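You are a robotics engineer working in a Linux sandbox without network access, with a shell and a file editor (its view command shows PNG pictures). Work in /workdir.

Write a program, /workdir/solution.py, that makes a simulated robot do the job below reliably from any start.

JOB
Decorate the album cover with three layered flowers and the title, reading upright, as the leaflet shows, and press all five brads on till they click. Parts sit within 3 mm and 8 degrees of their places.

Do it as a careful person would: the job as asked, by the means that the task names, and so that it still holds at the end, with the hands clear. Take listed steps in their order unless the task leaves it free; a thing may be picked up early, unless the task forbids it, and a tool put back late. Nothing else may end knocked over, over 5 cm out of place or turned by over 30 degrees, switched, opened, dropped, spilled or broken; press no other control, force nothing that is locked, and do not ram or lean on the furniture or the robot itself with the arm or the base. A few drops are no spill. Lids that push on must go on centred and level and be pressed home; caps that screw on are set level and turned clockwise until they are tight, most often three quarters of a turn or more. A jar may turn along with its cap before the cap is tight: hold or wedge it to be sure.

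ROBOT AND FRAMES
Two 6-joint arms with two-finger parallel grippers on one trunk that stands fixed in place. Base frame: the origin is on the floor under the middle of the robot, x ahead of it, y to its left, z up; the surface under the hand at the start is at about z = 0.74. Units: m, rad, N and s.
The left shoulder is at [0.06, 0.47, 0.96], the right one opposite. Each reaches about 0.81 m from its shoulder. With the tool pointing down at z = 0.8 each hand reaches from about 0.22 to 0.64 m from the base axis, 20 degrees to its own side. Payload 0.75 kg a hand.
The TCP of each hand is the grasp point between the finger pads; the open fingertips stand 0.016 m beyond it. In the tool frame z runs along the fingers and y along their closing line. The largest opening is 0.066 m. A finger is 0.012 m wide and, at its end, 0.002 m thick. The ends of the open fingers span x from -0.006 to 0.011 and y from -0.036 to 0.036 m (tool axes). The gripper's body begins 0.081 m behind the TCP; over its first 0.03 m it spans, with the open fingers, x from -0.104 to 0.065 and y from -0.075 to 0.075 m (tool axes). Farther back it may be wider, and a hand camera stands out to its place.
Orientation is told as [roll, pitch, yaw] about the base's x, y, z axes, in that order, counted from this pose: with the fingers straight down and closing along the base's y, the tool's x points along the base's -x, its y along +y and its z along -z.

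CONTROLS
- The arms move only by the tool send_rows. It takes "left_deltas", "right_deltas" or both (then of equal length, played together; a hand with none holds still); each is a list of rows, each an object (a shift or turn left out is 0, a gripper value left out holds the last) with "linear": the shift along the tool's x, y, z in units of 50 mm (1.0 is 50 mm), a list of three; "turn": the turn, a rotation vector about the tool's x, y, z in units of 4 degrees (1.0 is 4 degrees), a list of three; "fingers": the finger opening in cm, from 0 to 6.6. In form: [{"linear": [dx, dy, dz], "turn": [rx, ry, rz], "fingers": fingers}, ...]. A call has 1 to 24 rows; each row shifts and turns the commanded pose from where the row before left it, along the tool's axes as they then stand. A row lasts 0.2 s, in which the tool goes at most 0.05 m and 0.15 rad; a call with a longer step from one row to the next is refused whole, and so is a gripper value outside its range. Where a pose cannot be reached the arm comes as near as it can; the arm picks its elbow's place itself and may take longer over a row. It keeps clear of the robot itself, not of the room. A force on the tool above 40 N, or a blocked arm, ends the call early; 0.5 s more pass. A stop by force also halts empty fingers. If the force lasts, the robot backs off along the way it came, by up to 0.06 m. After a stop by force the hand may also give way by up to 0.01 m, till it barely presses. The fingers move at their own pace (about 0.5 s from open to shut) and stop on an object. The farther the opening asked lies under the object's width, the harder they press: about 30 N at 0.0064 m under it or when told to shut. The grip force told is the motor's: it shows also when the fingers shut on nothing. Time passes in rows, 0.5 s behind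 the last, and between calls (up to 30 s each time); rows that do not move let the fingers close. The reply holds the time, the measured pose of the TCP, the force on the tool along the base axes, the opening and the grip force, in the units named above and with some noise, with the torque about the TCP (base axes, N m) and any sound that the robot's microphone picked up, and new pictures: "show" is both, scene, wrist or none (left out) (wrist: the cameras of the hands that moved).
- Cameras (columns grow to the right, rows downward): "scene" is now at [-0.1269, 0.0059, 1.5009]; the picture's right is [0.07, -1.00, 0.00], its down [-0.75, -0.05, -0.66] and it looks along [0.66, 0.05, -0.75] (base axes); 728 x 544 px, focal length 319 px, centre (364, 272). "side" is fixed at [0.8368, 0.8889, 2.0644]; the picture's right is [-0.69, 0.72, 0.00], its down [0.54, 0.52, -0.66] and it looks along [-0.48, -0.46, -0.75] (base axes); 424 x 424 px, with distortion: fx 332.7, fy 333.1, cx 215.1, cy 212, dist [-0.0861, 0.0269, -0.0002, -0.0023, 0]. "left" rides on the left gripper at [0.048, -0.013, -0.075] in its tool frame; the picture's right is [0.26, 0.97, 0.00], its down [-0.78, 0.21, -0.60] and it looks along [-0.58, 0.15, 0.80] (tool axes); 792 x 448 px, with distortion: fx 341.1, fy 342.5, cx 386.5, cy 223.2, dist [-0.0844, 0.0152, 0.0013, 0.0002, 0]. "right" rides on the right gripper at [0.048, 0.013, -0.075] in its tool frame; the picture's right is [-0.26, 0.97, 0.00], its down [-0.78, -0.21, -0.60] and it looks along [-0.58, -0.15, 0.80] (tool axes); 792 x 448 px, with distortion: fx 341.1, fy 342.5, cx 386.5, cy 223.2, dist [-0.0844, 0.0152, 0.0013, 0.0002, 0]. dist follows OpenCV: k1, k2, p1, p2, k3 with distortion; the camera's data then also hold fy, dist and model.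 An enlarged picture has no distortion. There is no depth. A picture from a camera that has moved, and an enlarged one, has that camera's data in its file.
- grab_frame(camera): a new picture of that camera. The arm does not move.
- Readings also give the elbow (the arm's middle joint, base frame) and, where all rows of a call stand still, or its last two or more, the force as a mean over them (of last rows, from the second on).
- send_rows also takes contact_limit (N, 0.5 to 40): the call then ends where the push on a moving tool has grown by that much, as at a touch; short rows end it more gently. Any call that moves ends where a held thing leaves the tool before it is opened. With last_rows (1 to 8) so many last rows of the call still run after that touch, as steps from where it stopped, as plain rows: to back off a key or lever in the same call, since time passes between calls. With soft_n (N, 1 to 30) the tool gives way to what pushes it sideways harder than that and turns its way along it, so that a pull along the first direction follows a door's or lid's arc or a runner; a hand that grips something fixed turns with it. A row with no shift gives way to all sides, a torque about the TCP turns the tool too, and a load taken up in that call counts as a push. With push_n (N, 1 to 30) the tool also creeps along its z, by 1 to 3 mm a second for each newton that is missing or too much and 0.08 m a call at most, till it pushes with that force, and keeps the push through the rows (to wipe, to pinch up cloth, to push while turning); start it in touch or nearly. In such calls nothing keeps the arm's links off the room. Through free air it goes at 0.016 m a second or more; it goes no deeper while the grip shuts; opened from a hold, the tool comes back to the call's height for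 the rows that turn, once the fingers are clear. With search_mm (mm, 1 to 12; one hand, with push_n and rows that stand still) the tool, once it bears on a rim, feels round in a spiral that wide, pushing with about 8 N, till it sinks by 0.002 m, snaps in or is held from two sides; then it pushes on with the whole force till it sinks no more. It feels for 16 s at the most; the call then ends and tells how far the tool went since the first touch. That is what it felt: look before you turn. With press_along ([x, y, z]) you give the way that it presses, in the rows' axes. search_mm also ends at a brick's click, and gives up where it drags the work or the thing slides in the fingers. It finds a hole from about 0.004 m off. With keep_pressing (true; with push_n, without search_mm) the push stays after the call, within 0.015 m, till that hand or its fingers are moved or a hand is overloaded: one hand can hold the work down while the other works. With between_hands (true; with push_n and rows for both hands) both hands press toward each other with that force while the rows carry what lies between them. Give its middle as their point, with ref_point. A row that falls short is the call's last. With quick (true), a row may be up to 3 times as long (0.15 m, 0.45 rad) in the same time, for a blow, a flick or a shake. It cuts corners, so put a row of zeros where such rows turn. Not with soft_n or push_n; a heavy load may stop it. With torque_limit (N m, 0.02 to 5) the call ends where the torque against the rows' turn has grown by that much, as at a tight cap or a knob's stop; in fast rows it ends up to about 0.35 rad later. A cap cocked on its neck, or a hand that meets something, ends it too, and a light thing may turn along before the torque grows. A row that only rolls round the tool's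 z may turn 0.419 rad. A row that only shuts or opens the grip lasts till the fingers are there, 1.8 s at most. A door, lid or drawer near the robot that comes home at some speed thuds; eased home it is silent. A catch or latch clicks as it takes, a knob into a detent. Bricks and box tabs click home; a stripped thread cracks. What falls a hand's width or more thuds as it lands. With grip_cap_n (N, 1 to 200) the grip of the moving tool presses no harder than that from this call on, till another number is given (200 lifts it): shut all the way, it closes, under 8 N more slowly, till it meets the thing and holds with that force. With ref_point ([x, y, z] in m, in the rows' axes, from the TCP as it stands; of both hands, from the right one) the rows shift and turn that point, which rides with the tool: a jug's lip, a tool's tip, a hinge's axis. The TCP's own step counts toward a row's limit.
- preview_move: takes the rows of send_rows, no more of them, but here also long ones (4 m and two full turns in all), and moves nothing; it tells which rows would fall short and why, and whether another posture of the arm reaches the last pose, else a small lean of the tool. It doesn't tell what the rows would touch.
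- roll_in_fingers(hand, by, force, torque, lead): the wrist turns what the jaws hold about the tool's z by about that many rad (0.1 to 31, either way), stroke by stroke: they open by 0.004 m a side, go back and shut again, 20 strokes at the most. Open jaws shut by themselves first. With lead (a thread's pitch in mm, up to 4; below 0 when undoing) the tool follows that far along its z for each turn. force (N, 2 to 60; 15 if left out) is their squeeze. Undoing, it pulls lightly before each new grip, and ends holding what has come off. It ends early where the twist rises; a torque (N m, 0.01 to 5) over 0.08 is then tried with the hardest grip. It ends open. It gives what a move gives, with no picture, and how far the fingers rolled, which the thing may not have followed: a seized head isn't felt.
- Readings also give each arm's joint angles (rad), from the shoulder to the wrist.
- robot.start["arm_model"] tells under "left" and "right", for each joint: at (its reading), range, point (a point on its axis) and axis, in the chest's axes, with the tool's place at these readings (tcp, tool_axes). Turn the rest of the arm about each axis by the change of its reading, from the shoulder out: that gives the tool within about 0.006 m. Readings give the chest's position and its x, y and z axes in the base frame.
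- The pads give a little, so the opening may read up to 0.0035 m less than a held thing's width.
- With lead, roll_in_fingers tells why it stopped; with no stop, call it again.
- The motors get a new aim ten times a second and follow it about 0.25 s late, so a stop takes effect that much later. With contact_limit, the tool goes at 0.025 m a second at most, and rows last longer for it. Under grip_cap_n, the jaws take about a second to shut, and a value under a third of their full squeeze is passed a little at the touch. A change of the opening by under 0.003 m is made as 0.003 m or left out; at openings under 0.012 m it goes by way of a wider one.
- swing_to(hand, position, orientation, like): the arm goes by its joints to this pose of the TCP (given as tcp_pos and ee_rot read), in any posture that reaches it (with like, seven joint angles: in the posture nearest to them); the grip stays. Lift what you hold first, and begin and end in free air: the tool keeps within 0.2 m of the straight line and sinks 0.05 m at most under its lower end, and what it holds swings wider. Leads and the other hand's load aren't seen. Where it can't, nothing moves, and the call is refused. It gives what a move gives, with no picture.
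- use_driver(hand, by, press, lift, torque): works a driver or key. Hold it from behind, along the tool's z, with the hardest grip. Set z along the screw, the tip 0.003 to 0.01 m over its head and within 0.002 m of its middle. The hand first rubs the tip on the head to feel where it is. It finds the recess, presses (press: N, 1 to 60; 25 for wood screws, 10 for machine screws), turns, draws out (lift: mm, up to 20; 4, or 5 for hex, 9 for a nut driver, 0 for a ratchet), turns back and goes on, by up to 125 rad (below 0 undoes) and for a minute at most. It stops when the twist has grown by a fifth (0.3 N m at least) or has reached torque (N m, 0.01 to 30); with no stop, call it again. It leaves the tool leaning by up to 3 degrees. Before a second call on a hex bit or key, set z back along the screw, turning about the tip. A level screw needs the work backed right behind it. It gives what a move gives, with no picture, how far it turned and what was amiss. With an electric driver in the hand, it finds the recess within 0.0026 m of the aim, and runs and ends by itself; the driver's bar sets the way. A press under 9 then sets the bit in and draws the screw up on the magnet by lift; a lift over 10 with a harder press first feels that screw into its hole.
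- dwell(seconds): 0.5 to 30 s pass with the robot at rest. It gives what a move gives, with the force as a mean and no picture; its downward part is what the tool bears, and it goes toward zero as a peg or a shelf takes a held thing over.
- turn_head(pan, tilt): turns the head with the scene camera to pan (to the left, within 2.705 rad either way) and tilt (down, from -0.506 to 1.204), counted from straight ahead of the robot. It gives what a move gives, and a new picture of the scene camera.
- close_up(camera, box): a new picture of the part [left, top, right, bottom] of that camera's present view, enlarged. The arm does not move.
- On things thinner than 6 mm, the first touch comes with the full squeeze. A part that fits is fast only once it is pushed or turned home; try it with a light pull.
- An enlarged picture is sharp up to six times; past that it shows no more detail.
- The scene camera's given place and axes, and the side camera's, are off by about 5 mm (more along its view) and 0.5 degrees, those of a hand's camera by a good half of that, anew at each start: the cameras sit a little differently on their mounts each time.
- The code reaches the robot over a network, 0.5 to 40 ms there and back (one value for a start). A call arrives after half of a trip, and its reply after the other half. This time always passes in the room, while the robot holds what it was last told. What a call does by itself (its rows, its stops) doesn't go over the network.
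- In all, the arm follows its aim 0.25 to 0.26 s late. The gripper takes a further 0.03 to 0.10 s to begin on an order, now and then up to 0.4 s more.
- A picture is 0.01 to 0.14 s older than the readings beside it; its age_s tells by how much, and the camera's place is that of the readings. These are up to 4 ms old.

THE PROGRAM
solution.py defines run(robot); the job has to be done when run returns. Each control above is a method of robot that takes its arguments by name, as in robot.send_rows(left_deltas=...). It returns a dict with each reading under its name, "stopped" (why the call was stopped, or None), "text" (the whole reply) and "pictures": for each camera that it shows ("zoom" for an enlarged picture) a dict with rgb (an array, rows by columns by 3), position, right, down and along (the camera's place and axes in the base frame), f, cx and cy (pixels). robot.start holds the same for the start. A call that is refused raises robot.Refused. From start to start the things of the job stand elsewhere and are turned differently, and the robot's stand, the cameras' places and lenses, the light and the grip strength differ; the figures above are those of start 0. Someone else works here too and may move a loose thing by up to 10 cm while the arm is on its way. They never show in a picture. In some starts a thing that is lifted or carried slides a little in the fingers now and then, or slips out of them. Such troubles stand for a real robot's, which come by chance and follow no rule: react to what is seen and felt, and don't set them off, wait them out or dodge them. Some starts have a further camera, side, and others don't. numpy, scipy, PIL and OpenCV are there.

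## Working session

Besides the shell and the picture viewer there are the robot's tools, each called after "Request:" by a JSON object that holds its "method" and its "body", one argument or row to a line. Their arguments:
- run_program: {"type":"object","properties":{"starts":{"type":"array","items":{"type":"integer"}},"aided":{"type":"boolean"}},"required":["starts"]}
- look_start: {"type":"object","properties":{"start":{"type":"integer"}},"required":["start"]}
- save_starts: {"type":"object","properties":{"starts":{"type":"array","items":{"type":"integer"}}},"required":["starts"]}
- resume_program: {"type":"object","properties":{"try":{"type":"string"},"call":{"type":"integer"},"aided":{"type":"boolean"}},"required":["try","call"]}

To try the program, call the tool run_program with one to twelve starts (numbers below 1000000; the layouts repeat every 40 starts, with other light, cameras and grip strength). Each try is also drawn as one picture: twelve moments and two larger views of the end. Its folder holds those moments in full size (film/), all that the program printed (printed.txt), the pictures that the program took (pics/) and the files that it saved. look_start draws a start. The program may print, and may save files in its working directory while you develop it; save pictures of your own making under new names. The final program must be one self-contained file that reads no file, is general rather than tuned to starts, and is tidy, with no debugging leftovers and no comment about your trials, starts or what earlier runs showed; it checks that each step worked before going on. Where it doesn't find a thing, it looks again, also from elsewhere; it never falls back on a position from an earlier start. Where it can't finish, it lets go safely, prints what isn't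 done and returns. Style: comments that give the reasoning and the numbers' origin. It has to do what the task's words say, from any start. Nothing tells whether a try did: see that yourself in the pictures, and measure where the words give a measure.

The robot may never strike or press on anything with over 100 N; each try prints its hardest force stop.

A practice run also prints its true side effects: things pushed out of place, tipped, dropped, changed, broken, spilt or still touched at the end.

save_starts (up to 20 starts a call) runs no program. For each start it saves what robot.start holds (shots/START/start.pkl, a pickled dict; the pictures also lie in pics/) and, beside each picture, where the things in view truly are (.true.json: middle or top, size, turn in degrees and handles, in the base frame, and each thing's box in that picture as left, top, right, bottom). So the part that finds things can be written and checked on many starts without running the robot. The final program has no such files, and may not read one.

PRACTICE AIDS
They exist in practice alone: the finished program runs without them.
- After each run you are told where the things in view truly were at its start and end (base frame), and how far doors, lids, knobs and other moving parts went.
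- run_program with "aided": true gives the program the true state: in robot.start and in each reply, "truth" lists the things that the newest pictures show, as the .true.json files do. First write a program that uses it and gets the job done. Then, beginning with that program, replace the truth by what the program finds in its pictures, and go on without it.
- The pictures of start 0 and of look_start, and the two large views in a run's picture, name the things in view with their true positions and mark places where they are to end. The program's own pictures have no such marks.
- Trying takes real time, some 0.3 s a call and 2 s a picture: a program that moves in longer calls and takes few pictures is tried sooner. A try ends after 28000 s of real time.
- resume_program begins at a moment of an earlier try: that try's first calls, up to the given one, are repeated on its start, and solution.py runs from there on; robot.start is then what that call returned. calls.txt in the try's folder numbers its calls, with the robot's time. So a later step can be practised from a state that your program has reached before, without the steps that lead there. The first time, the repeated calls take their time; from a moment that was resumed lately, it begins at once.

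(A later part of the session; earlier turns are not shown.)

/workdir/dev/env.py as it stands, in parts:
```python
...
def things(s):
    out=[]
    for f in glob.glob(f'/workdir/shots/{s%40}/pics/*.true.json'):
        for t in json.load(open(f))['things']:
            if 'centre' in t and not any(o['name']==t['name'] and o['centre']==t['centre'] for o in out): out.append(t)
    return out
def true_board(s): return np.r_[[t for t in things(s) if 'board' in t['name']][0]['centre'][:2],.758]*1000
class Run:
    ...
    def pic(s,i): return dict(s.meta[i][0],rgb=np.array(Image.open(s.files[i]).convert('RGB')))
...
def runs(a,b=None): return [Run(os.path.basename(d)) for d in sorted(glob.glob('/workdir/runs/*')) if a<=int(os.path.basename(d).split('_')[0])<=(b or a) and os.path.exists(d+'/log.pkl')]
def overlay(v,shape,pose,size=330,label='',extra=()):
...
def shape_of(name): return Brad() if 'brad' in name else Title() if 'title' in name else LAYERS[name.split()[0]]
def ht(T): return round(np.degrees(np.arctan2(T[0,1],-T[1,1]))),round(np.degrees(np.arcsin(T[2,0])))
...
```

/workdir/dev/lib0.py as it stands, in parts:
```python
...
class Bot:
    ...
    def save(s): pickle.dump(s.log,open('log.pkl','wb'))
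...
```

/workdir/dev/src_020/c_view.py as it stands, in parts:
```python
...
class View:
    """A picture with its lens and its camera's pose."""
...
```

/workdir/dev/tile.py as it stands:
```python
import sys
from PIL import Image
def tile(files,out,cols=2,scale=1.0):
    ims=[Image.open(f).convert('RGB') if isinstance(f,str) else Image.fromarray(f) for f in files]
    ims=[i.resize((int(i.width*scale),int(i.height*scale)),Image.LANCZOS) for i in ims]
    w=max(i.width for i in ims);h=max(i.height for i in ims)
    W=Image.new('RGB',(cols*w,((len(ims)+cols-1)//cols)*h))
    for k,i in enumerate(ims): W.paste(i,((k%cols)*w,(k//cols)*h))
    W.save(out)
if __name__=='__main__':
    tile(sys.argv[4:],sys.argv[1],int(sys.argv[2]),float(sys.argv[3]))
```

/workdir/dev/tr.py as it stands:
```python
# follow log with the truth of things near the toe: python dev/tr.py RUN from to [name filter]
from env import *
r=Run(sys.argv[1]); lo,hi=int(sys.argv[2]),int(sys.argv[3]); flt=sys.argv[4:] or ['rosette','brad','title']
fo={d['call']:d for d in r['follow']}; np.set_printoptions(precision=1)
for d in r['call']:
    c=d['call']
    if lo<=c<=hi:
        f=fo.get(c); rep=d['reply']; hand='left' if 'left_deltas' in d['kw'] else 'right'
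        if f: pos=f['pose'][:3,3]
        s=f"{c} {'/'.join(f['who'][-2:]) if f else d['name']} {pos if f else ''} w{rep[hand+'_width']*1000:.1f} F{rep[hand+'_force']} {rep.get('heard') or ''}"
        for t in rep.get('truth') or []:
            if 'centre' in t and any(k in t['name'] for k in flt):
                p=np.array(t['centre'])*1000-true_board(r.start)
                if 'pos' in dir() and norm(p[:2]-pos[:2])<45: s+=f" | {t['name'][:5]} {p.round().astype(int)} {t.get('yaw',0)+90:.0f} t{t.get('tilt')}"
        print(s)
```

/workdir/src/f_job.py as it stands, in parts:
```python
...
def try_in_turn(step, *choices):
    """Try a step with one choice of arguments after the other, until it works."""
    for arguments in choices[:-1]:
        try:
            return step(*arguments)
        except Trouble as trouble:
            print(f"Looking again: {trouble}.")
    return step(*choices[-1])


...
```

```bash
cd /workdir/dev; python pr.py 22 22 -a | cut -c1-260; python tr.py 022_start101 10 110 brad | awk '{k=$0; sub(/.*\|/,"",k); if (k!=p && index($0,"|")) print; if (index($0,"|")) p=k}' | head -30
```

```text
101 r tilt 23 q2 1.07 T [ 1.1 -1.5] 12.0 [ 0.8 -0.8] 7.6 | 6 [ 0.6 -0.9] 7.2 | 10 [-1.3 -0.6] 4.7 | 14 [-2.7 -2.5] 4.3
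101 r tilt 28 q2 1.33 T [ 2.7 -1.4] 12.6 [ 1.6 -1.6] 6.6 | 6 [-0.7 -2.2] 5.2 | 10 [-1.2 -3.2] 4.3
101 r tilt 26 q2 1.31 T [ 1.6 -0.9] 11.9 [0.3 0.4] 6.0 | 6 [-0.1  0.4] 5.4 | 10 [-0.5  0.2] 5.0 | 14 [-1.  -0.2] 4.8 | 18 [-1.8  0.1] 4.4 | 22 [-1.7  0.3] 4.4 | 26 [-1.6  1.6] 4.0 | 30 [-1.4  5.7] 2.4
101 r tilt 26 q2 1.30 T [ 2.2 -0.8] 12.7 [ 0.8 -0.3] 5.9 | 6 [ 0.5 -0.9] 5.4 | 10 [-1.  -2.4] 4.8 | 14 [-1.3 -3.3] 4.5
101 r tilt 26 q2 1.29 T [ 2.1 -1. ] 12.3 [ 1.3 -0.8] 5.9 | 6 [-0.9 -1.7] 4.9 | 10 [-1.  -2.3] 4.4 | 14 [-1.6 -2.7] 3.8 | 18 [-2.1 -3.7] 3.2
101 r tilt 26 q2 1.31 T [ 1.  -0.5] 11.0 [ 0.2 -0.1] 5.8 | 6 [-0. -1.] 5.3 | 10 [-0.9 -2.1] 4.5 | 14 [-1.2 -2.5] 4.2 | 18 [-1.7 -3.4] 4.1
101 r tilt 27 q2 1.29 T [ 2.  -1.1] 12.4 [ 2.7 -1.8] 6.2 | 6 [ 0.8 -4. ] 4.6
101 r tilt 25 q2 1.28 T [ 1.8 -1. ] 12.5 [ 1.  -1.2] 6.4 | 6 [-0.7 -1.7] 5.5 | 10 [-1.  -2.9] 4.9 | 14 [-1.6 -3.3] 4.6
142 l tilt 40 q2 0.84 F [ 2.3 -0.1] 13.1 [1.7 1.1] 6.7 | 6 [1.4 1.4] 5.7 | 10 [1.3 1. ] 4.6*
142 r tilt 50 q2 0.68 F [ 0.8 -0.2] 10.9 [0.2 0.3] 7.1 | 6 [0.6 0.2] 6.5 | 10 [-0.1  0.7] 5.3*
142 l tilt 28 q2 1.26 F [1.6 0.5] 10.3 [1.6 0.6] 7.0 | 6 [1.  0.9] 5.6 | 10 [0.7 0.5] 5.1*
62 l tilt 43 q2 0.91 F [ 1.4 -0.1] 11.3 [ 0.8 -0.3] 6.5 | 6 [ 0.4 -0. ] 5.7 | 10 [-0.2 -0.1] 4.8*
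62 r tilt 51 q2 0.73 F [2.2 0.2] 12.8 [1.7 0.6] 7.5 | 6 [-1.7  1.9] 4.5 | 10 [-3.6  9.2] -10.7
62 r tilt 49 q2 0.69 F [ 1.3 -0.2] 12.3 [ 0.  -0.1] 5.8 | 6 [-0.9  1.1] 4.3 | 10 [-0.7  2.1] 3.8 | 14 [-0.6  2.5] 3.4 | 18 [-1.7  3. ] 2.7
62 r tilt 51 q2 0.74 F [1.  0.6] 10.2 [-0.3  1.4] 5.5 | 6 [-0.3  6.9] 1.0
62 r tilt 51 q2 0.73 F [1.2 0.3] 11.0 [0.2 1.2] 6.0 | 6 [-0.3  2. ] 4.5 | 10 [-5.  10.5] -13.4
62 r tilt 51 q2 0.72 F [1.1 0.4] 10.5 [0.5 0.5] 7.5 | 6 [-0.7  1.9] 4.9 | 10 [-3.8  9.6] -10.9
62 r tilt 51 q2 0.74 F [1.3 0.2] 10.5 [-0.6  0.2] 6.7 | 6 [-1.4  0.5] 4.5 | 10 [-6.2  8.8] -13.5
62 r tilt 51 q2 0.72 F [ 1.9 -0.3] 12.3 [ 0.7 -0.3] 7.4 | 6 [-0.4  0.6] 6.5 | 10 [-2.1  8.9] -2.5
62 r tilt 51 q2 0.74 F [0.8 0.6] 9.6 [0.3 1.4] 8.0 | 6 [-0.6  0.6] 6.7 | 10 [-1.3  1.6] 4.6 | 14 [-7.8  5.4] -18.3
75 r tilt 24 q2 1.03 T [ 1.1 -1.8] 11.4 [ 1.  -1.7] 7.5 | 6 [ 0.3 -1. ] 6.7 | 10 [ 0.  -1.1] 6.3 | 14 [-2.9 -1.9] 3.9
75 r tilt 25 q2 1.33 T [ 1.4 -1. ] 11.1 [ 0.8 -2. ] 6.0 | 6 [-0.6 -2.5] 4.7 | 10 [-1.1 -3.3] 3.7
75 r tilt 26 q2 1.32 T [ 2.2 -1.3] 11.7 [ 2.6 -0.8] 6.2 | 6 [ 2.  -0.4] 5.2 | 10 [ 1.6 -0.6] 5.3 | 14 [-0.7 -1.4] 4.8 | 18 [-1.2 -1.3] 4.7 | 22 [-1.2 -0.2] 4.4 | 26 [-1.4 -0.2] 4.3 | 30 [-1.3 -0.2] 4.1
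75 r tilt 25 q2 1.32 T [ 1.7 -0.7] 11.0 [ 1.4 -2.3] 5.5 | 6 [-0.8 -3.8] 4.3
75 r tilt 25 q2 1.31 T [ 2.5 -0.8] 12.4 [ 1.5 -1.9] 5.7 | 6 [-0.7 -2.8] 4.2 | 10 [-1.2 -3.9] 3.1
75 r tilt 25 q2 1.31 T [ 2.7 -0.8] 12.2 [ 0.7 -1.5] 5.6 | 6 [-0.6 -3.5] 4.4
75 r tilt 25 q2 1.31 T [ 2.  -1.6] 12.5 [ 0.8 -3.2] 5.3 | 6 [-1.1 -2.9] 4.1 | 10 [-0.9 -3. ] 3.8 | 14 [-1.2 -3. ] 3.7 | 18 [-1.5 -2.7] 3.7 | 22 [-1.7 -2.5] 3.5 | 26 [-1.6 -2.6] 3.3 | 30 [-1.8 -2.5] 3.1
75 r tilt 27 q2 1.32 T [ 2.5 -0.7] 12.3 [ 2.6 -1.3] 5.9 | 6 [ 0.8 -0.4] 5.1 | 10 [-0.3 -1.4] 4.6 | 14 [-3.3 -4.2] 2.2
78 r tilt 27 q2 1.39 T [2.6 0.1] 12.0 [1.7 1.8] 7.5 | 6 [0.5 2.3] 6.2 | 10 [-1.4  3.6] 3.8
78 r tilt 27 q2 1.38 T [1.2 0. ] 10.8 [-0.4  0.9] 6.2 | 6 [-1.2  0.3] 4.8 | 10 [-1.9 -0.3] 4.1 | 14 [-2.1 -0.3] 3.8 | 18 [-1.7  1. ] 3.6 | 22 [-1.6  1.5] 3.4 | 26 [-1.6  1.6] 3.3 | 30 [-1.7  1.9] 3.1
78 r tilt 28 q2 1.38 T [1.3 0.2] 9.9 [-0.9  0.9] 5.6 | 6 [-1.7  0.4] 4.7 | 10 [-2.5 -0.2] 3.7 | 14 [-2.4 -0.4] 3.5 | 18 [-2.6 -0.1] 3.4 | 22 [-2.5  1. ] 3.2 | 26 [-2.3  1.2] 3.1 | 30 [-2.5  1.1] 3.0
78 r tilt 27 q2 1.35 T [ 2.  -0.8] 10.5 [-0.4  0.5] 5.8 | 6 [-1.7  0.2] 4.7 | 10 [-1.3  0.6] 4.4 | 14 [-1.1  0.9] 4.2 | 18 [-1.1  1.4] 3.9 | 22 [-1.1  1.5] 3.8 | 26 [-1.9  2.4] 3.4 | 30 [-2.1  3.2] 2.5
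78 r tilt 27 q2 1.35 T [ 2.  -0.8] 11.7 [-0.3  0.7] 6.3 | 6 [-1.7  0.1] 4.8 | 10 [-2.   0.2] 4.4 | 14 [-1.9  0.5] 4.1 | 18 [-1.9  1.1] 4.0 | 22 [-2.   1.4] 4.0 | 26 [-2.7  2.3] 3.1
78 r tilt 27 q2 1.36 T [ 1.2 -0.5] 11.0 [-0.7  0.4] 5.7 | 6 [-2.1  0.6] 4.5 | 10 [-2.5  0.4] 4.0 | 14 [-2.5  0.1] 3.9 | 18 [-2.6  0.2] 3.9 | 22 [-2.6  1.7] 3.6 | 26 [-2.7  1.8] 3.3 | 30 [-3.2  2.7] 2.5
78 r tilt 27 q2 1.35 T [ 1.2 -0.3] 10.1 [-0.8  1.1] 6.6 | 6 [-3.4  1. ] 4.1
78 r tilt 27 q2 1.36 T [ 1.9 -1.2] 11.4 [-0.9  0.2] 5.6 | 6 [-1.6 -0. ] 4.6 | 10 [-1.5 -0.6] 4.4 | 14 [-1.8 -0.2] 4.2 | 18 [-1.8  0.2] 4.2 | 22 [-2.   0.4] 4.4 | 26 [-2.2  0.7] 4.3 | 30 [-3.2  1.8] 3.4
36 presses; count by steps [ 0  5 13  6  3  0  1  8]
above [ 1.69 -0.51] [0.55 0.64]
touch [ 0.68 -0.22] [0.98 1.21]
first [-0.46 -0.18] [1.08 2.04]
last [-2.04  1.13] [1.81 4.48]
22 look_from_above/travel [171.6 -80.3  49.7] w65.6 F[-9.9, -5.3, 0.8]  | coppe [180 -72 -13] 151 t0
```

```bash
cd /workdir/dev; python - <<'EOF'
from env import *
for n in ('022_start101','022_start75','022_start78','022_start62'):
    r=Run(n); print(n,[(d['call'],d['reply'].get('heard')) for d in r['call'] if d['reply'].get('heard')],[d['call'] for d in r['press']][:8])
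EOF
python tr.py 022_start75 160 185 brad; cat /workdir/runs/022_start75/calls.txt | sed -n 1,3p | cut -c1-200
```

```text
022_start101 [] [174, 175, 176, 187, 188, 204, 205, 206]
022_start75 [] [206, 207, 208, 220, 221, 233, 234, 235]
022_start78 [] [219, 220, 231, 232, 233, 234, 235, 236]
022_start62 [(69, 'snap')] [68, 69, 109, 110, 121, 122, 123, 124]
160 trial/sink [ 186.1 -104.    -6.7] w0.0 F[-8.9, -4.3, 6.4]  | coppe [ 185 -107  -13] -36 t0
161 work/trial [ 190.3 -106.6   -6.8] w0.0 F[-6.5, -1.3, 6.1]  | coppe [ 185 -107  -13] -36 t0
162 lift/sink [ 193.6 -105.3    0.2] w0.0 F[-0.9, 0.8, -2.8]  | coppe [ 185 -107  -13] -36 t0
163 lift/line [ 197.1 -102.8   54.6] w0.0 F[-1.2, -0.3, -3.0]  | coppe [ 185 -107  -13] -36 t0
164 send_rows  w40.0 F[10.0, 5.6, -1.2]  | coppe [ 185 -107  -13] -36 t0
165 approach/travel [-155.9 -113.3   50.4] w29.9 F[2.8, 3.2, -2.2]  | coppe [-128 -148    5] 239 t0 | coppe [-161 -111    5] 219 t0
166 send_rows  w29.9 F[2.0, 2.1, -2.5]  | coppe [-128 -148    5] 239 t0 | coppe [-161 -111    5] 219 t0
167 pick/line [-160.8 -115.3   19.3] w22.1 F[-3.0, -3.0, 1.6]  | coppe [-161 -111    5] 219 t0
168 pick/settle [-158.2 -113.2   20. ] w22.1 F[-2.7, -1.4, 0.3]  | coppe [-161 -111    5] 219 t0
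169 pick/line [-158.9 -113.3    3.8] w22.1 F[1.2, 0.3, 2.0]  | coppe [-161 -111    5] 219 t0
170 pick/settle [-159.1 -113.9    2.2] w22.1 F[-1.6, -1.7, -0.6]  | coppe [-161 -111    5] 219 t0
171 pick/settle [-159.1 -112.8    2.3] w22.1 F[-2.4, -1.1, 0.4]  | coppe [-161 -111    5] 219 t0
172 send_rows  w13.0 F[-1.2, -1.4, -0.1]  | coppe [-161 -111    6] 219 t0
173 lift/sink [-156.  -109.5   10. ] w13.0 F[0.0, 1.0, -3.2]  | coppe [-157 -108   13] 219 t1
174 lift/line [-152.4 -108.2   48.4] w13.0 F[-0.3, -0.2, -3.3]  | coppe [-154 -107   51] 219 t1
175 carry/travel [ -7.5 -10.   48.2] w12.7 F[-4.4, -4.2, 1.8]  | coppe [-7 -9 51] 179 t0
176 send_rows  w13.0 F[-5.8, -5.7, 1.2]  | coppe [-6 -8 51] 179 t0
177 thread/line [-8.4 -9.8 21.4] w13.0 F[1.3, 0.4, 2.2]  | coppe [-9 -8 24] 179 t0
178 send_rows  w13.0 F[2.2, 1.5, 1.3]  | coppe [-10  -9  22] 179 t1
179 thread/settle [-6.6 -8.6 21.7] w12.7 F[-1.9, -2.5, 0.1]  | coppe [-7 -7 24] 179 t1
180 thread/settle [-5.9 -9.1 21. ] w13.0 F[3.1, 2.4, 1.2]  | coppe [-6 -7 24] 179 t0
181 thread/settle [-7.6 -8.9 18.8] w12.7 F[3.3, 3.5, -0.5]  | coppe [-8 -7 22] 179 t0
182 thread/settle [-7.6 -8.6 20.1] w12.7 F[-3.1, -3.4, -1.0]  | coppe [-8 -7 23] 179 t0
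183 thread/sink [-7.6 -8.9 14.1] w12.7 F[-6.2, -6.1, 6.8]  | coppe [-8 -7 17] 179 t1
184 thread/sink [-6.1 -7.5 14.1] w12.7 F[-1.9, -1.1, 6.1]  | coppe [-7 -6 17] 179 t1
185 send_rows  w12.7 F[0.1, -0.7, 5.5]  | coppe [-7 -5 17] 179 t2
1 3.3 s swing_to
2 6.5 s swing_to
3 7.6 s turn_head
```

```bash
cd /workdir/dev; python tr.py 022_start75 203 224 brad; python tr.py 022_start62 106 113 brad; python - <<'EOF'
from env import *
r=Run('022_start75')
for d in r['call']:
    if d['call'] in (208,): print(d['reply']['text'][:600]); print([t for t in d['reply']['truth'] if 'brad' in t['name']])
r=Run('022_start62')
for d in r['call']:
    if d['call'] in (69,): print(d['reply']['text'][:600]);print([t for t in d['reply']['truth'] if 'brad' in t['name']])
EOF
```

```text
203 touch/settle [-6.1 -6.2 27.3] w0.0 F[3.8, 2.5, 0.3]  | coppe [-9 -7 14] 180 t0
204 touch/settle [-8.4 -6.5 23.4] w0.0 F[4.0, 3.2, 0.2]  | coppe [-9 -7 14] 180 t0
205 touch/sink [-8.5 -6.7 19.5] w0.0 F[-2.3, -2.2, 4.8]  | coppe [-9 -7 13] 180 t1
206 press_home/press [-8.9 -7.5 18.7] w0.0 F[5.9, 3.2, 11.6]  | coppe [-9 -8 13] 180 t2
207 press_home/press [-8.8 -7.8 18.3] w0.0 F[2.6, 3.7, 14.4]  | coppe [-9 -8 13] 180 t5
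208 press_home/press [ -7.3 -10.4  15.9] w0.0 F[2.3, -1.4, 18.1]  | coppe [-9 -9 11] 177 t26
209 lift/sink [-3.7 -8.3 23.8] w0.0 F[-0.9, -0.6, -3.3]  | coppe [-9 -8 12] 180 t13
210 lift/line [-0.5 -6.2 52.6] w0.0 F[-1.3, -0.3, -2.8]  | coppe [-9 -8 12] 180 t13
211 look_from_above/travel [-7.7 -8.2 48.7] w66.0 F[4.8, 6.1, -1.4]  | coppe [-9 -8 12] 180 t13
212 send_rows  w66.0 F[4.0, 4.5, -2.0]  | coppe [-9 -8 12] 180 t13
213 approach/travel [-6.5 -9.1 47.4] w38.5 F[-5.0, -4.3, 0.7]  | coppe [-9 -8 12] 180 t13
214 send_rows  w31.5 F[-4.8, -4.6, 0.2]  | coppe [-9 -8 12] 180 t13
215 touch/line [-8.4 -9.  24.5] w0.0 F[0.9, 0.8, 2.6]  | coppe [-9 -8 12] 180 t13
216 touch/settle [-7.3 -7.7 24.6] w0.0 F[-2.6, -3.3, 0.7]  | coppe [-9 -8 12] 180 t13
217 touch/settle [-5.2 -6.9 25.7] w0.0 F[2.2, 2.6, -0.5]  | coppe [-9 -8 12] 180 t13
218 touch/settle [-8.  -7.5 23.1] w0.0 F[-2.4, -2.1, -0.7]  | coppe [-9 -8 12] 180 t13
219 touch/sink [-7.2 -8.3 18. ] w0.0 F[-1.5, -1.5, 4.4]  | coppe [-9 -8 12] 180 t18
220 press_home/press [-7.1 -9.9 16.7] w0.0 F[1.2, -0.4, 10.6]  | coppe [-9 -9 11] 177 t27
221 press_home/press [ -6.5 -10.5  15.7] w0.0 F[0.9, -2.2, 15.3]  | coppe [-9 -9 11] 175 t30
222 lift/sink [-4.9 -8.9 21.4] w0.0 F[1.0, 1.5, -3.3]  | coppe [-9 -8 12] 181 t17
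223 lift/line [-1.7 -6.9 49.8] w0.0 F[-0.5, -0.4, -3.3]  | coppe [-9 -8 12] 181 t17
224 look_from_above/travel [-6.9 -9.1 48.2] w65.8 F[4.7, 5.8, -2.0]  | coppe [-9 -8 12] 181 t17
106 touch/settle [ 95.1 -53.4  33. ] w0.0 F[-2.7, -0.8, -0.5]  | coppe [ 95 -55  24] 256 t0
107 touch/settle [ 96.9 -52.7  35.8] w0.0 F[2.9, 0.9, -1.2]  | coppe [ 95 -55  24] 256 t0
108 touch/sink [ 96.3 -52.8  30.5] w0.0 F[-6.4, -3.9, 4.0]  | coppe [ 95 -55  23] 256 t0
109 press_home/press [ 92.9 -54.3  27.5] w0.0 F[-2.0, 0.3, 10.5]  | coppe [ 94 -55  22] 256 t14
110 press_home/press [ 86.4 -50.4  12.3] w0.0 F[-11.1, -1.7, 7.7]  | coppe [ 94 -55  21] 259 t32
111 lift/sink [ 88.6 -48.8  21.8] w0.0 F[-0.2, -0.1, -2.6]  | coppe [ 95 -55  22] 256 t11
112 lift/line [ 89.3 -48.6  50.3] w0.0 F[7.3, 4.3, -2.6]  | coppe [ 95 -55  22] 256 t11
113 look_from_above/travel [ 57.9 -83.   49.8] w66.1 F[7.5, 4.3, -3.0] 
time_s: 316.4
left_tcp_pos: [0.3273, 0.4435, 0.9514]
left_ee_rot: [0.094, 0.152, -2.692]
left_force: [0.1, 0.0, -0.5]
left_wrist_torque: [0.01, -0.02, -0.01]
left_width: 0.066
left_gripper_force: 0.1
left_joint angles: [0.098, -0.342, 0.0, 2.304, 0.002, 0.998, -2.604]
left_elbow: [0.0161, 0.474, 1.263]
right_tcp_pos: [0.456, -0.0308, 0.7819]
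right_ee_rot: [0.049, 0.344, -1.197]
right_force: [2.3, -1.4, 18.1]
right_wrist_torque: [0.2, 0.06, -0.07]
right_width: 0.0
right_gripper_force: 25.9
right_joint angles: [0.737, 0.951, 0.0, 1.018, 0.356, 1.028, 1.778]
right_elbow: [0.2668, -0.283, 1.0859]

[{'name': 'copper brad', 'centre': [0.318, -0.243, 0.763], 'size': [0.014, 0.014, 0.01], 'yaw': 129.0, 'tilt': 0, 'foot_top_z': [0.758, 0.768]}, {'name': 'copper brad', 'centre': [0.65, -0.127, 0.745], 'size': [0.014, 0.014, 0.01], 'yaw': -126.0, 'tilt': 0, 'foot_top_z': [0.74, 0.75]}, {'name': 'copper brad', 'centre': [0.38, -0.235, 0.763], 'size': [0.014, 0.014, 0.01], 'yaw': 0.0, 'tilt': 0, 'foot_top_z': [0.758, 0.768]}, {'name': 'copper brad', 'centre': [0.337, -0.168, 0.763], 'size': [0.014, 0.014, 0.01], 'yaw': 149.0, 'tilt': 0, 'foot_top_z': [0.758, 0.768]}, {'name': 'copper brad', 'centre': [0.456, -0.029, 0.769], 'size': [0.014, 0.014, 0.01], 'yaw': 87.0, 'tilt': 26, 'foot_top_z': [0.76, 0.778]}]
time_s: 143.0
left_tcp_pos: [0.6492, 0.0894, 0.8012]
left_ee_rot: [0.113, 0.735, 2.824]
left_force: [-1.5, 1.4, 12.7]
left_wrist_torque: [-0.15, -0.28, -0.07]
left_width: 0.0
left_gripper_force: 20.1
left_joint angles: [0.595, 1.042, 0.0, 0.911, -0.168, 0.456, -2.787]
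left_elbow: [0.2991, 0.3081, 1.0602]
right_tcp_pos: [0.3264, -0.4432, 0.9512]
right_ee_rot: [-0.092, 0.152, 2.688]
right_force: [0.0, 0.6, -1.0]
right_wrist_torque: [-0.01, -0.01, 0.0]
right_width: 0.014
right_gripper_force: 0.1
right_joint angles: [0.101, -0.342, 0.0, 2.307, -0.002, 0.998, -2.594]
right_elbow: [0.0151, -0.4751, 
[{'name': 'copper brad', 'centre': [0.483, -0.116, 0.763], 'size': [0.014, 0.014, 0.01], 'yaw': 124.0, 'tilt': 0, 'foot_top_z': [0.758, 0.768]}, {'name': 'copper brad', 'centre': [0.681, -0.127, 0.763], 'size': [0.014, 0.014, 0.01], 'yaw': 71.0, 'tilt': 0, 'foot_top_z': [0.758, 0.768]}, {'name': 'copper brad', 'centre': [0.551, -0.196, 0.763], 'size': [0.014, 0.014, 0.01], 'yaw': -83.0, 'tilt': 0, 'foot_top_z': [0.758, 0.768]}, {'name': 'copper brad', 'centre': [0.412, -0.206, 0.763], 'size': [0.014, 0.014, 0.01], 'yaw': 66.0, 'tilt': 0, 'foot_top_z': [0.758, 0.768]}, {'name': 'copper brad', 'centre': [0.655, 0.075, 0.78], 'size': [0.014, 0.014, 0.01], 'yaw': -44.0, 'tilt': 0, 'foot_top_z': [0.775, 0.785]}]
```

```bash
cd /workdir; ls runs | grep -E "_start(10|50|21|61|101|28|68|108|33|73|35|75|38|78)$" | while read d; do echo "$d: $(grep -v '^real\|^ \|^ine\|trial' runs/$d/printed.txt | sed 's/Looking again: //; s/the right arm did not get through (stopped in row . (right hand): //; s/; the commanded pose is now the measured one)//' | uniq -c | tr -s ' ' | tr '\n' ';' | cut -c1-330)"; done
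```

```text
011_start28: 
015_start21:  4 no hand gets at the brad 5.; 1 RuntimeError: dev limit; 1 ;
015_start28:  1 the left hand does not come to rest where it should.; 3 no hand gets at the brad 5.; 1 RuntimeError: dev limit; 1 ;
015_start38:  4 no hand gets at the brad 5.; 1 RuntimeError: dev limit; 1 ;
016_start21: 
016_start28:  1 the right hand does not come to rest where it should;
016_start33: 
016_start35: 
016_start38: 
017_start61:  1 the held thing left the tool.; 7 no hand gets at the brad 5.; 1 RuntimeError: dev limit; 1 ;
017_start68:  1 the right arm did not get through (stopped in row 24 (right hand): the held thing left the tool.; 1 the right arm did not get through (stopped in row 21 (right hand): the held thing left the tool.; 1 the brad 4 is no longer where it was seen.; 1 the held thing left the tool.; 2 the fingers have missed the brad 5.;
018_start21: 
018_start28:  1 in work; 1 TypeError: Arm.follow() got multiple values for argument 'trim'; 1 ;
018_start33:  1 in work; 1 TypeError: Arm.follow() got multiple values for argument 'trim'; 1 ;
018_start35:  1 in work; 1 TypeError: Arm.follow() got multiple values for argument 'trim'; 1 ;
019_start21: 
019_start28: 
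019_start33: 
020_start101:  1 the brad 5 is no longer where it was seen.; 1 Stopped: the brad 5 could not be put in its place.; 1 Not done: brad 5;
020_start108:  1 the fingers have missed the large red rosette.;
020_start50:  1 the left arm did not get through (stopped in row 1 (left hand): the held thing left the tool.;
020_start73:  1 the brad 1 is no longer where it was seen.;
020_start75: 
020_start78: 
021_start101:  1 Stopped: the brad 5 could not be put in its place.; 1 Not done: brad 5;
021_start68:  1 the left arm did not get through (stopped in row 7 (left hand): the held thing left the tool.;
021_start73: 
021_start75:  8 the brad 4 does not click.; 1 RuntimeError: dev limit; 1 ;
021_start78: 
022_start101:  8 the brad 4 does not click.; 1 RuntimeError: dev limit; 1 ;
022_start75:  8 the brad 4 does not click.; 1 RuntimeError: dev limit; 1 ;
022_start78:  2 the right hand does not come to rest where it should; 8 the brad 4 does not click.; 1 RuntimeError: dev limit; 1 ;
```

```bash
cd /workdir/dev; python - <<'EOF'
from env import *
np.set_printoptions(precision=1)
for r in runs(10,19):
    if r.start%40 not in (10,21,28,33,35,38): continue
    calls={d['call']:d for d in r['call']}; B=true_board(r.start)
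    def tr(c,p):
        for k in range(c,c+3):
            e=min([e for e in calls.get(k,{'reply':{}})['reply'].get('truth') or [] if 'centre' in e and 'brad' in e['name']],key=lambda e:norm((np.array(e['centre'])*1000-B-p)[:2]),default=None)
            if e: return f"{np.array(e['centre'])*1000-B} t{e.get('tilt')}"
    for d in r['gripped']:
        if 'take' in d and d['take'][2,3]<-5:
            p=d['take'][:3,3]
            print(r.dir[-12:],d['call'],ht(d['before']),'take',p,'was',d['before'][:3,3],tr(d['call']-1,p),'w%.1f'%d['width'],'->',tr(d['call'],p),'->',tr(d['call']+2,p))
EOF
```

```text
/015_start21 430 (0, 15) take [ 179.6 -275.5  -15.8] was [ 178.7 -275.5  -15.6] [ 182. -275.  -13.] t180 w12.8 -> [ 180. -275.  -13.] t179 -> [ 186. -273.   57.] t178
/016_start21 75 (0, 18) take [ 179.7 -275.4  -15.8] was [ 179.4 -275.4  -16.3] [ 182. -275.  -13.] t180 w12.7 -> [ 182. -275.  -12.] t179 -> [ 189. -274.   56.] t178
/016_start28 109 (10, 18) take [ 174.6 -229.8  -15.1] was [ 176.1 -230.3  -13. ] [ 173. -230.  -13.] t0 w12.0 -> [ 172. -227.  -13.] t2 -> [ 176. -226.   54.] t7
/016_start33 70 (10, 18) take [ 175.4 -129.2  -15.1] was [ 176.7 -129.7  -13.2] [ 173. -129.  -13.] t0 w12.5 -> [ 173. -128.  -12.] t0 -> [ 176. -125.   50.] t1
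/016_start35 60 (10, 27) take [ 183.6 -101.1  -15.1] was [ 183.3 -101.2  -14.4] [ 181. -101.  -13.] t0 w12.6 -> [ 181. -100.  -13.] t0 -> [186. -95.  54.] t1
/016_start38 70 (20, 33) take [184.9 -71.7 -15.1] was [186.1 -71.9 -14. ] [182. -72. -13.] t0 w12.6 -> [182. -73. -13.] t1 -> [184. -72.  54.] t1
/017_start61 453 (0, 19) take [ 179.8 -275.5  -15.8] was [ 180.2 -275.6  -15.3] [ 182. -275.  -13.] t180 w12.5 -> [ 183. -275.  -12.] t179 -> [ 186. -274.   52.] t179
/017_start61 573 (10, 33) take [182.7 -70.8 -15.1] was [184.3 -70.9 -12.5] [180. -72. -13.] t0 w11.6 -> [180. -73. -13.] t0 -> [172. -70. -13.] t0
/017_start68 643 (0, 15) take [ 176.  -229.9  -15.1] was [ 177.6 -229.6  -13.2] [ 173. -230.  -13.] t0 w9.6 -> [ 172. -230.  -13.] t3 -> [ 172. -230.  -13.] t0
/017_start68 672 (10, 19) take [ 175.1 -229.7  -15.1] was [ 176.2 -229.8  -13.5] [ 172. -230.  -13.] t0 w0.0 -> [ 171. -230.  -13.] t0 -> [ 171. -231.  -13.] t0
/017_start68 703 (10, 18) take [ 175.2 -229.8  -15.1] was [ 176.4 -229.4  -13.2] [ 171. -231.  -13.] t0 w0.0 -> [ 170. -232.  -13.] t0 -> [ 170. -232.  -13.] t0
/017_start68 734 (10, 18) take [ 175.  -230.6  -15.1] was [ 176.2 -231.3  -13.1] [ 170. -232.  -13.] t0 w11.4 -> [ 170. -231.  -13.] t1 -> [ 172. -229.   53.] t4
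```

```bash
cd /workdir/dev; python - <<'EOF'
from env import *
print({t['name'] for s in range(40) for t in things(s)})
ims=[]
for s in (10,21,28,33,35,38):
    f=[f for f in glob.glob(f'/workdir/shots/{s}/pics/*scene.png')][0]
    im=np.array(Image.open(f).convert('RGB'))[90:400,130:600].copy(); cv2.putText(im,str(s),(5,20),0,.7,(255,255,0)); ims.append(im)
Image.fromarray(np.vstack([np.hstack(ims[:3]),np.hstack(ims[3:])])).save('/workdir/view/leaflets6.png')
EOF
```

```text
{'title plate', 'flower cover leaflet', 'fern album cover', 'medium paper rosette', 'small paper rosette', 'cover project board', 'large paper rosette', 'copper brad'}
```

View /workdir/view/leaflets6.png

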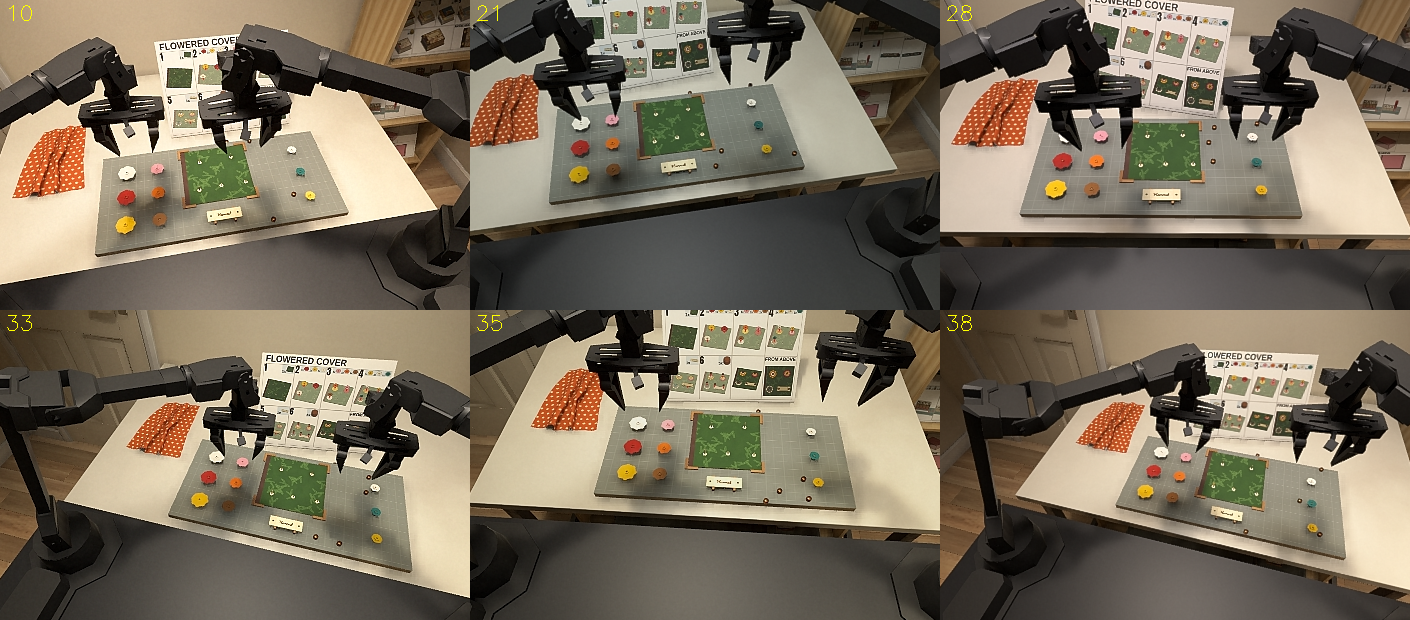

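```bash
cd /workdir/dev; python - <<'EOF'
from env import *
seen={}
for s in range(40):
    for t in things(s):
        if 'leaflet' in t['name']: seen[s]=t
for r in runs(15,22):
    if r.start%40 in seen: continue
    for d in r['call']:
        for t in d['reply'].get('truth') or []:
            if 'leaflet' in t['name']: seen[r.start%40]=t
for s in sorted(seen):
    t=seen[s]; print(s,(np.array(t['centre'])*1000-true_board(s)).round(),t['size'],t.get('yaw'),t.get('tilt'))
EOF
```

```text
0 [310.  30. 115.] [0.42, 0.193, 0.265] -84.0 0
3 [325. -12. 115.] [0.42, 0.193, 0.265] -89.0 0
4 [ 328. -116.  115.] [0.42, 0.193, 0.265] -80.0 0
5 [306. -63. 115.] [0.42, 0.193, 0.265] -91.0 0
6 [329.  98. 115.] [0.42, 0.193, 0.265] -87.0 0
7 [342. -26. 115.] [0.42, 0.193, 0.265] -105.0 0
10 [327. -82. 115.] [0.42, 0.193, 0.265] -90.0 0
11 [352.  38. 115.] [0.42, 0.193, 0.265] -106.0 0
14 [302.  78. 115.] [0.42, 0.193, 0.265] -95.0 0
15 [325. -82. 115.] [0.42, 0.193, 0.265] -79.0 0
17 [290. -74. 115.] [0.42, 0.193, 0.265] -87.0 0
21 [341.  52. 115.] [0.42, 0.193, 0.265] -84.0 0
22 [351. -21. 115.] [0.42, 0.193, 0.265] -97.0 0
24 [324. 114. 115.] [0.42, 0.193, 0.265] -83.0 0
25 [346. -21. 115.] [0.42, 0.193, 0.265] -97.0 0
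28 [320.  27. 115.] [0.42, 0.193, 0.265] -101.0 0
30 [325. 115. 115.] [0.42, 0.193, 0.265] -85.0 0
32 [339. -88. 115.] [0.42, 0.193, 0.265] -87.0 0
33 [324. -35. 115.] [0.42, 0.193, 0.265] -82.0 0
35 [318.  -4. 115.] [0.42, 0.193, 0.265] -87.0 0
38 [352.   5. 115.] [0.42, 0.193, 0.265] -80.0 0
```

```bash
cd /workdir/dev; python - <<'EOF'
from env import *
np.set_printoptions(precision=1)
for r in runs(21):
    if r.start%40 not in (22,): continue
    calls={d['call']:d for d in r['call']}; B=true_board(r.start)
    def tr(c,p,n):
        for k in range(c,c+3):
            e=min([e for e in calls.get(k,{'reply':{}})['reply'].get('truth') or [] if 'centre' in e and n in e['name']],key=lambda e:norm((np.array(e['centre'])*1000-B-p)[:2]),default=None)
            if e: return f"{np.array(e['centre'])*1000-B} y{e['yaw']+90:.0f} t{e.get('tilt')}"
    last=None
    for d in r.log:
        if d['tag']=='found': last=d['pose']
        if d['tag']=='trouble': print('   ',d['call'],d['text'][-90:-40])
        if d['tag']=='gripped' and ht(d['take'])[1]>41:
            p=d['take'][:3,3]; n=d['name'].split()[0]; h=np.radians(ht(d['take'])[0]); f=np.r_[np.cos(h),np.sin(h),0]
            print(r.start,d['call'],d['name'][:10],ht(d['before']),'take %.1f %.1f'%((d['take']-last)[:3,3]@f,p[2]),'was %.1f %.1f'%((d['before']-last)[:3,3]@f,d['before'][2,3]),'after %.1f %.1f'%((d['toe']-d['pose'])[:3,3]@f,d['toe'][2,3]),tr(d['call']-1,p,n),'w%.1f'%d['width'],'->',tr(d['call'],p,n),'->',tr(d['call']+2,p,n))
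EOF
```

```text
102 125 large red  (119, 48) take -7.4 1.2 was -7.8 1.3 after -7.3 1.4 [ -81. -301.    2.] y209 t0 w49.0 -> [ -81. -301.    2.] y209 t0 -> [ -76. -302.   52.] y209 t2
102 242 medium pin (109, 47) take -6.3 1.2 was -6.2 1.3 after -5.5 1.4 [ -59. -301.    2.] y270 t0 w37.2 -> [ -60. -301.    2.] y-89 t0 -> [ -55. -302.   50.] y-89 t2
102 339 small yell (-19, 47) take -5.4 13.2 was -6.0 13.1 after -5.7 13.5 [-100. -250.   14.] y0 t0 w25.8 -> [-100. -250.   15.] y0 t0 -> [-100. -250.   14.] y-17 t0
    341  2 (right hand): the held thing left the tool; the
102 360 small yell (-36, 48) take -5.4 13.2 was -4.8 12.8 after -5.0 14.5 [-100. -250.   14.] y-17 t0 w25.8 -> [ -99. -249.   15.] y-19 t1 -> [ -73. -236.    2.] y106 t180
    361  4 (right hand): the held thing left the tool; the
102 437 small yell (77, 47) take -5.4 1.2 was -5.3 2.5 after -5.7 1.4 [ -95. -293.    2.] y215 t180 w0.0 -> [ -91. -282.    2.] y214 t180 -> [ -91. -282.    2.] y214 t180
    437 the fing
102 458 small yell (77, 47) take -5.4 1.2 was -4.9 1.6 after -5.9 1.7 [ -91. -282.    2.] y214 t180 w0.0 -> [ -87. -268.    2.] y228 t180 -> [ -87. -268.    2.] y228 t180
    458 the fing
102 476 small yell (90, 47) take -5.4 1.2 was -4.7 1.6 after -6.4 2.7 [ -87. -268.    2.] y228 t180 w19.0 -> [ -86. -264.    2.] y231 t180 -> [ -84. -262.    2.] y234 t180
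    476 the fing
    477  1 (right hand): the held thing left the tool; the
    494  1 (right hand): the held thing left the tool; the
    495  1 (right hand): the held thing left the tool; the
142 124 large red  (0, 47) take -7.4 1.2 was -8.1 1.5 after -7.8 1.7 [-119. -122.    2.] y90 t0 w48.9 -> [-119. -121.    3.] y89 t0 -> [-119. -119.   47.] y89 t1
142 231 medium pin (109, 47) take -6.3 1.2 was -5.8 1.6 after -5.3 1.4 [ -60. -302.    2.] y270 t0 w37.0 -> [ -60. -302.    2.] y270 t1 -> [ -55. -302.   50.] y270 t3
142 338 small yell (-18, 47) take -5.4 13.2 was -5.1 12.6 after -4.6 12.8 [-100. -250.   14.] y0 t0 w26.0 -> [-100. -251.   14.] y0 t0 -> [ -99. -249.   49.] y0 t1
142 477 brad 2 (111, 49) take -1.3 2.2 was -0.8 2.6 after -1.5 2.1 [-153. -236.    5.] y156 t0 w13.0 -> [-153. -236.    5.] y156 t0 -> [-150. -237.   50.] y156 t1
    528 t
62 133 large red  (-1, 47) take -7.4 1.2 was -8.2 1.2 after -7.6 1.7 [-120. -118.    2.] y89 t0 w48.7 -> [-120. -117.    2.] y88 t0 -> [-119. -115.   46.] y88 t1
62 256 medium pin (109, 47) take -6.3 1.2 was -6.9 1.4 after -7.3 1.6 [ -61. -299.    2.] y269 t0 w37.0 -> [ -63. -298.    3.] y-89 t1 -> [ -59. -299.   51.] y-89 t1
62 348 small yell (-18, 47) take -5.4 13.2 was -5.4 12.5 after -5.5 11.8 [-100. -249.   14.] y-1 t0 w26.0 -> [ -99. -249.   14.] y-2 t2 -> [-101. -250.   50.] y-3 t1
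62 492 brad 2 (110, 49) take -1.3 2.2 was -2.2 2.5 after -3.2 2.4 [-153. -236.    5.] y156 t0 w13.2 -> [-154. -236.    7.] y156 t4 -> [-151. -237.   51.] y156 t5
    522 
    533 
    543 
    553 
    564 
    566 
    649 
    783 
```

```bash
cd /workdir/dev; python - <<'EOF'
from env import *
for r in runs(9,22):
    flips={}
    for d in r['call']:
        for t in d['reply'].get('truth') or []:
            if ('rosette' in t['name'] or 'title' in t['name']) and t.get('tilt',0)>60: flips.setdefault(t['name'],(d['call'],t['tilt']))
    n=sum('left the tool' in d['text'] for d in r['trouble'])
    if flips or n: print(r.dir[-13:],n,flips)
r=Run('021_start102')
ims=[]
for d in r['found']:
    if d['name'].startswith('small yellow'):
        v=View(r.pic(d['pic']),d['cam']); ims.append(overlay(v,shape_of(d['name']),d['pose'],250,f"{d['call']} {d['quality']:.2f}"))
Image.fromarray(np.hstack(ims[:6])).save('/workdir/view/flip.png')
EOF
```

```text
ns/013_start9 0 {'title plate': (300, 90)}
s/017_start43 1 {'medium paper rosette': (195, 63)}
s/017_start61 1 {}
s/017_start62 2 {}
s/017_start68 3 {}
/020_start102 1 {'large paper rosette': (126, 75)}
s/020_start50 1 {}
s/020_start83 0 {'medium paper rosette': (202, 63)}
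/021_start102 5 {'small paper rosette': (361, 180)}
/021_start142 0 {'large paper rosette': (127, 75), 'small paper rosette': (341, 75)}
s/021_start62 0 {'large paper rosette': (136, 74), 'small paper rosette': (351, 72)}
s/021_start68 1 {}
```

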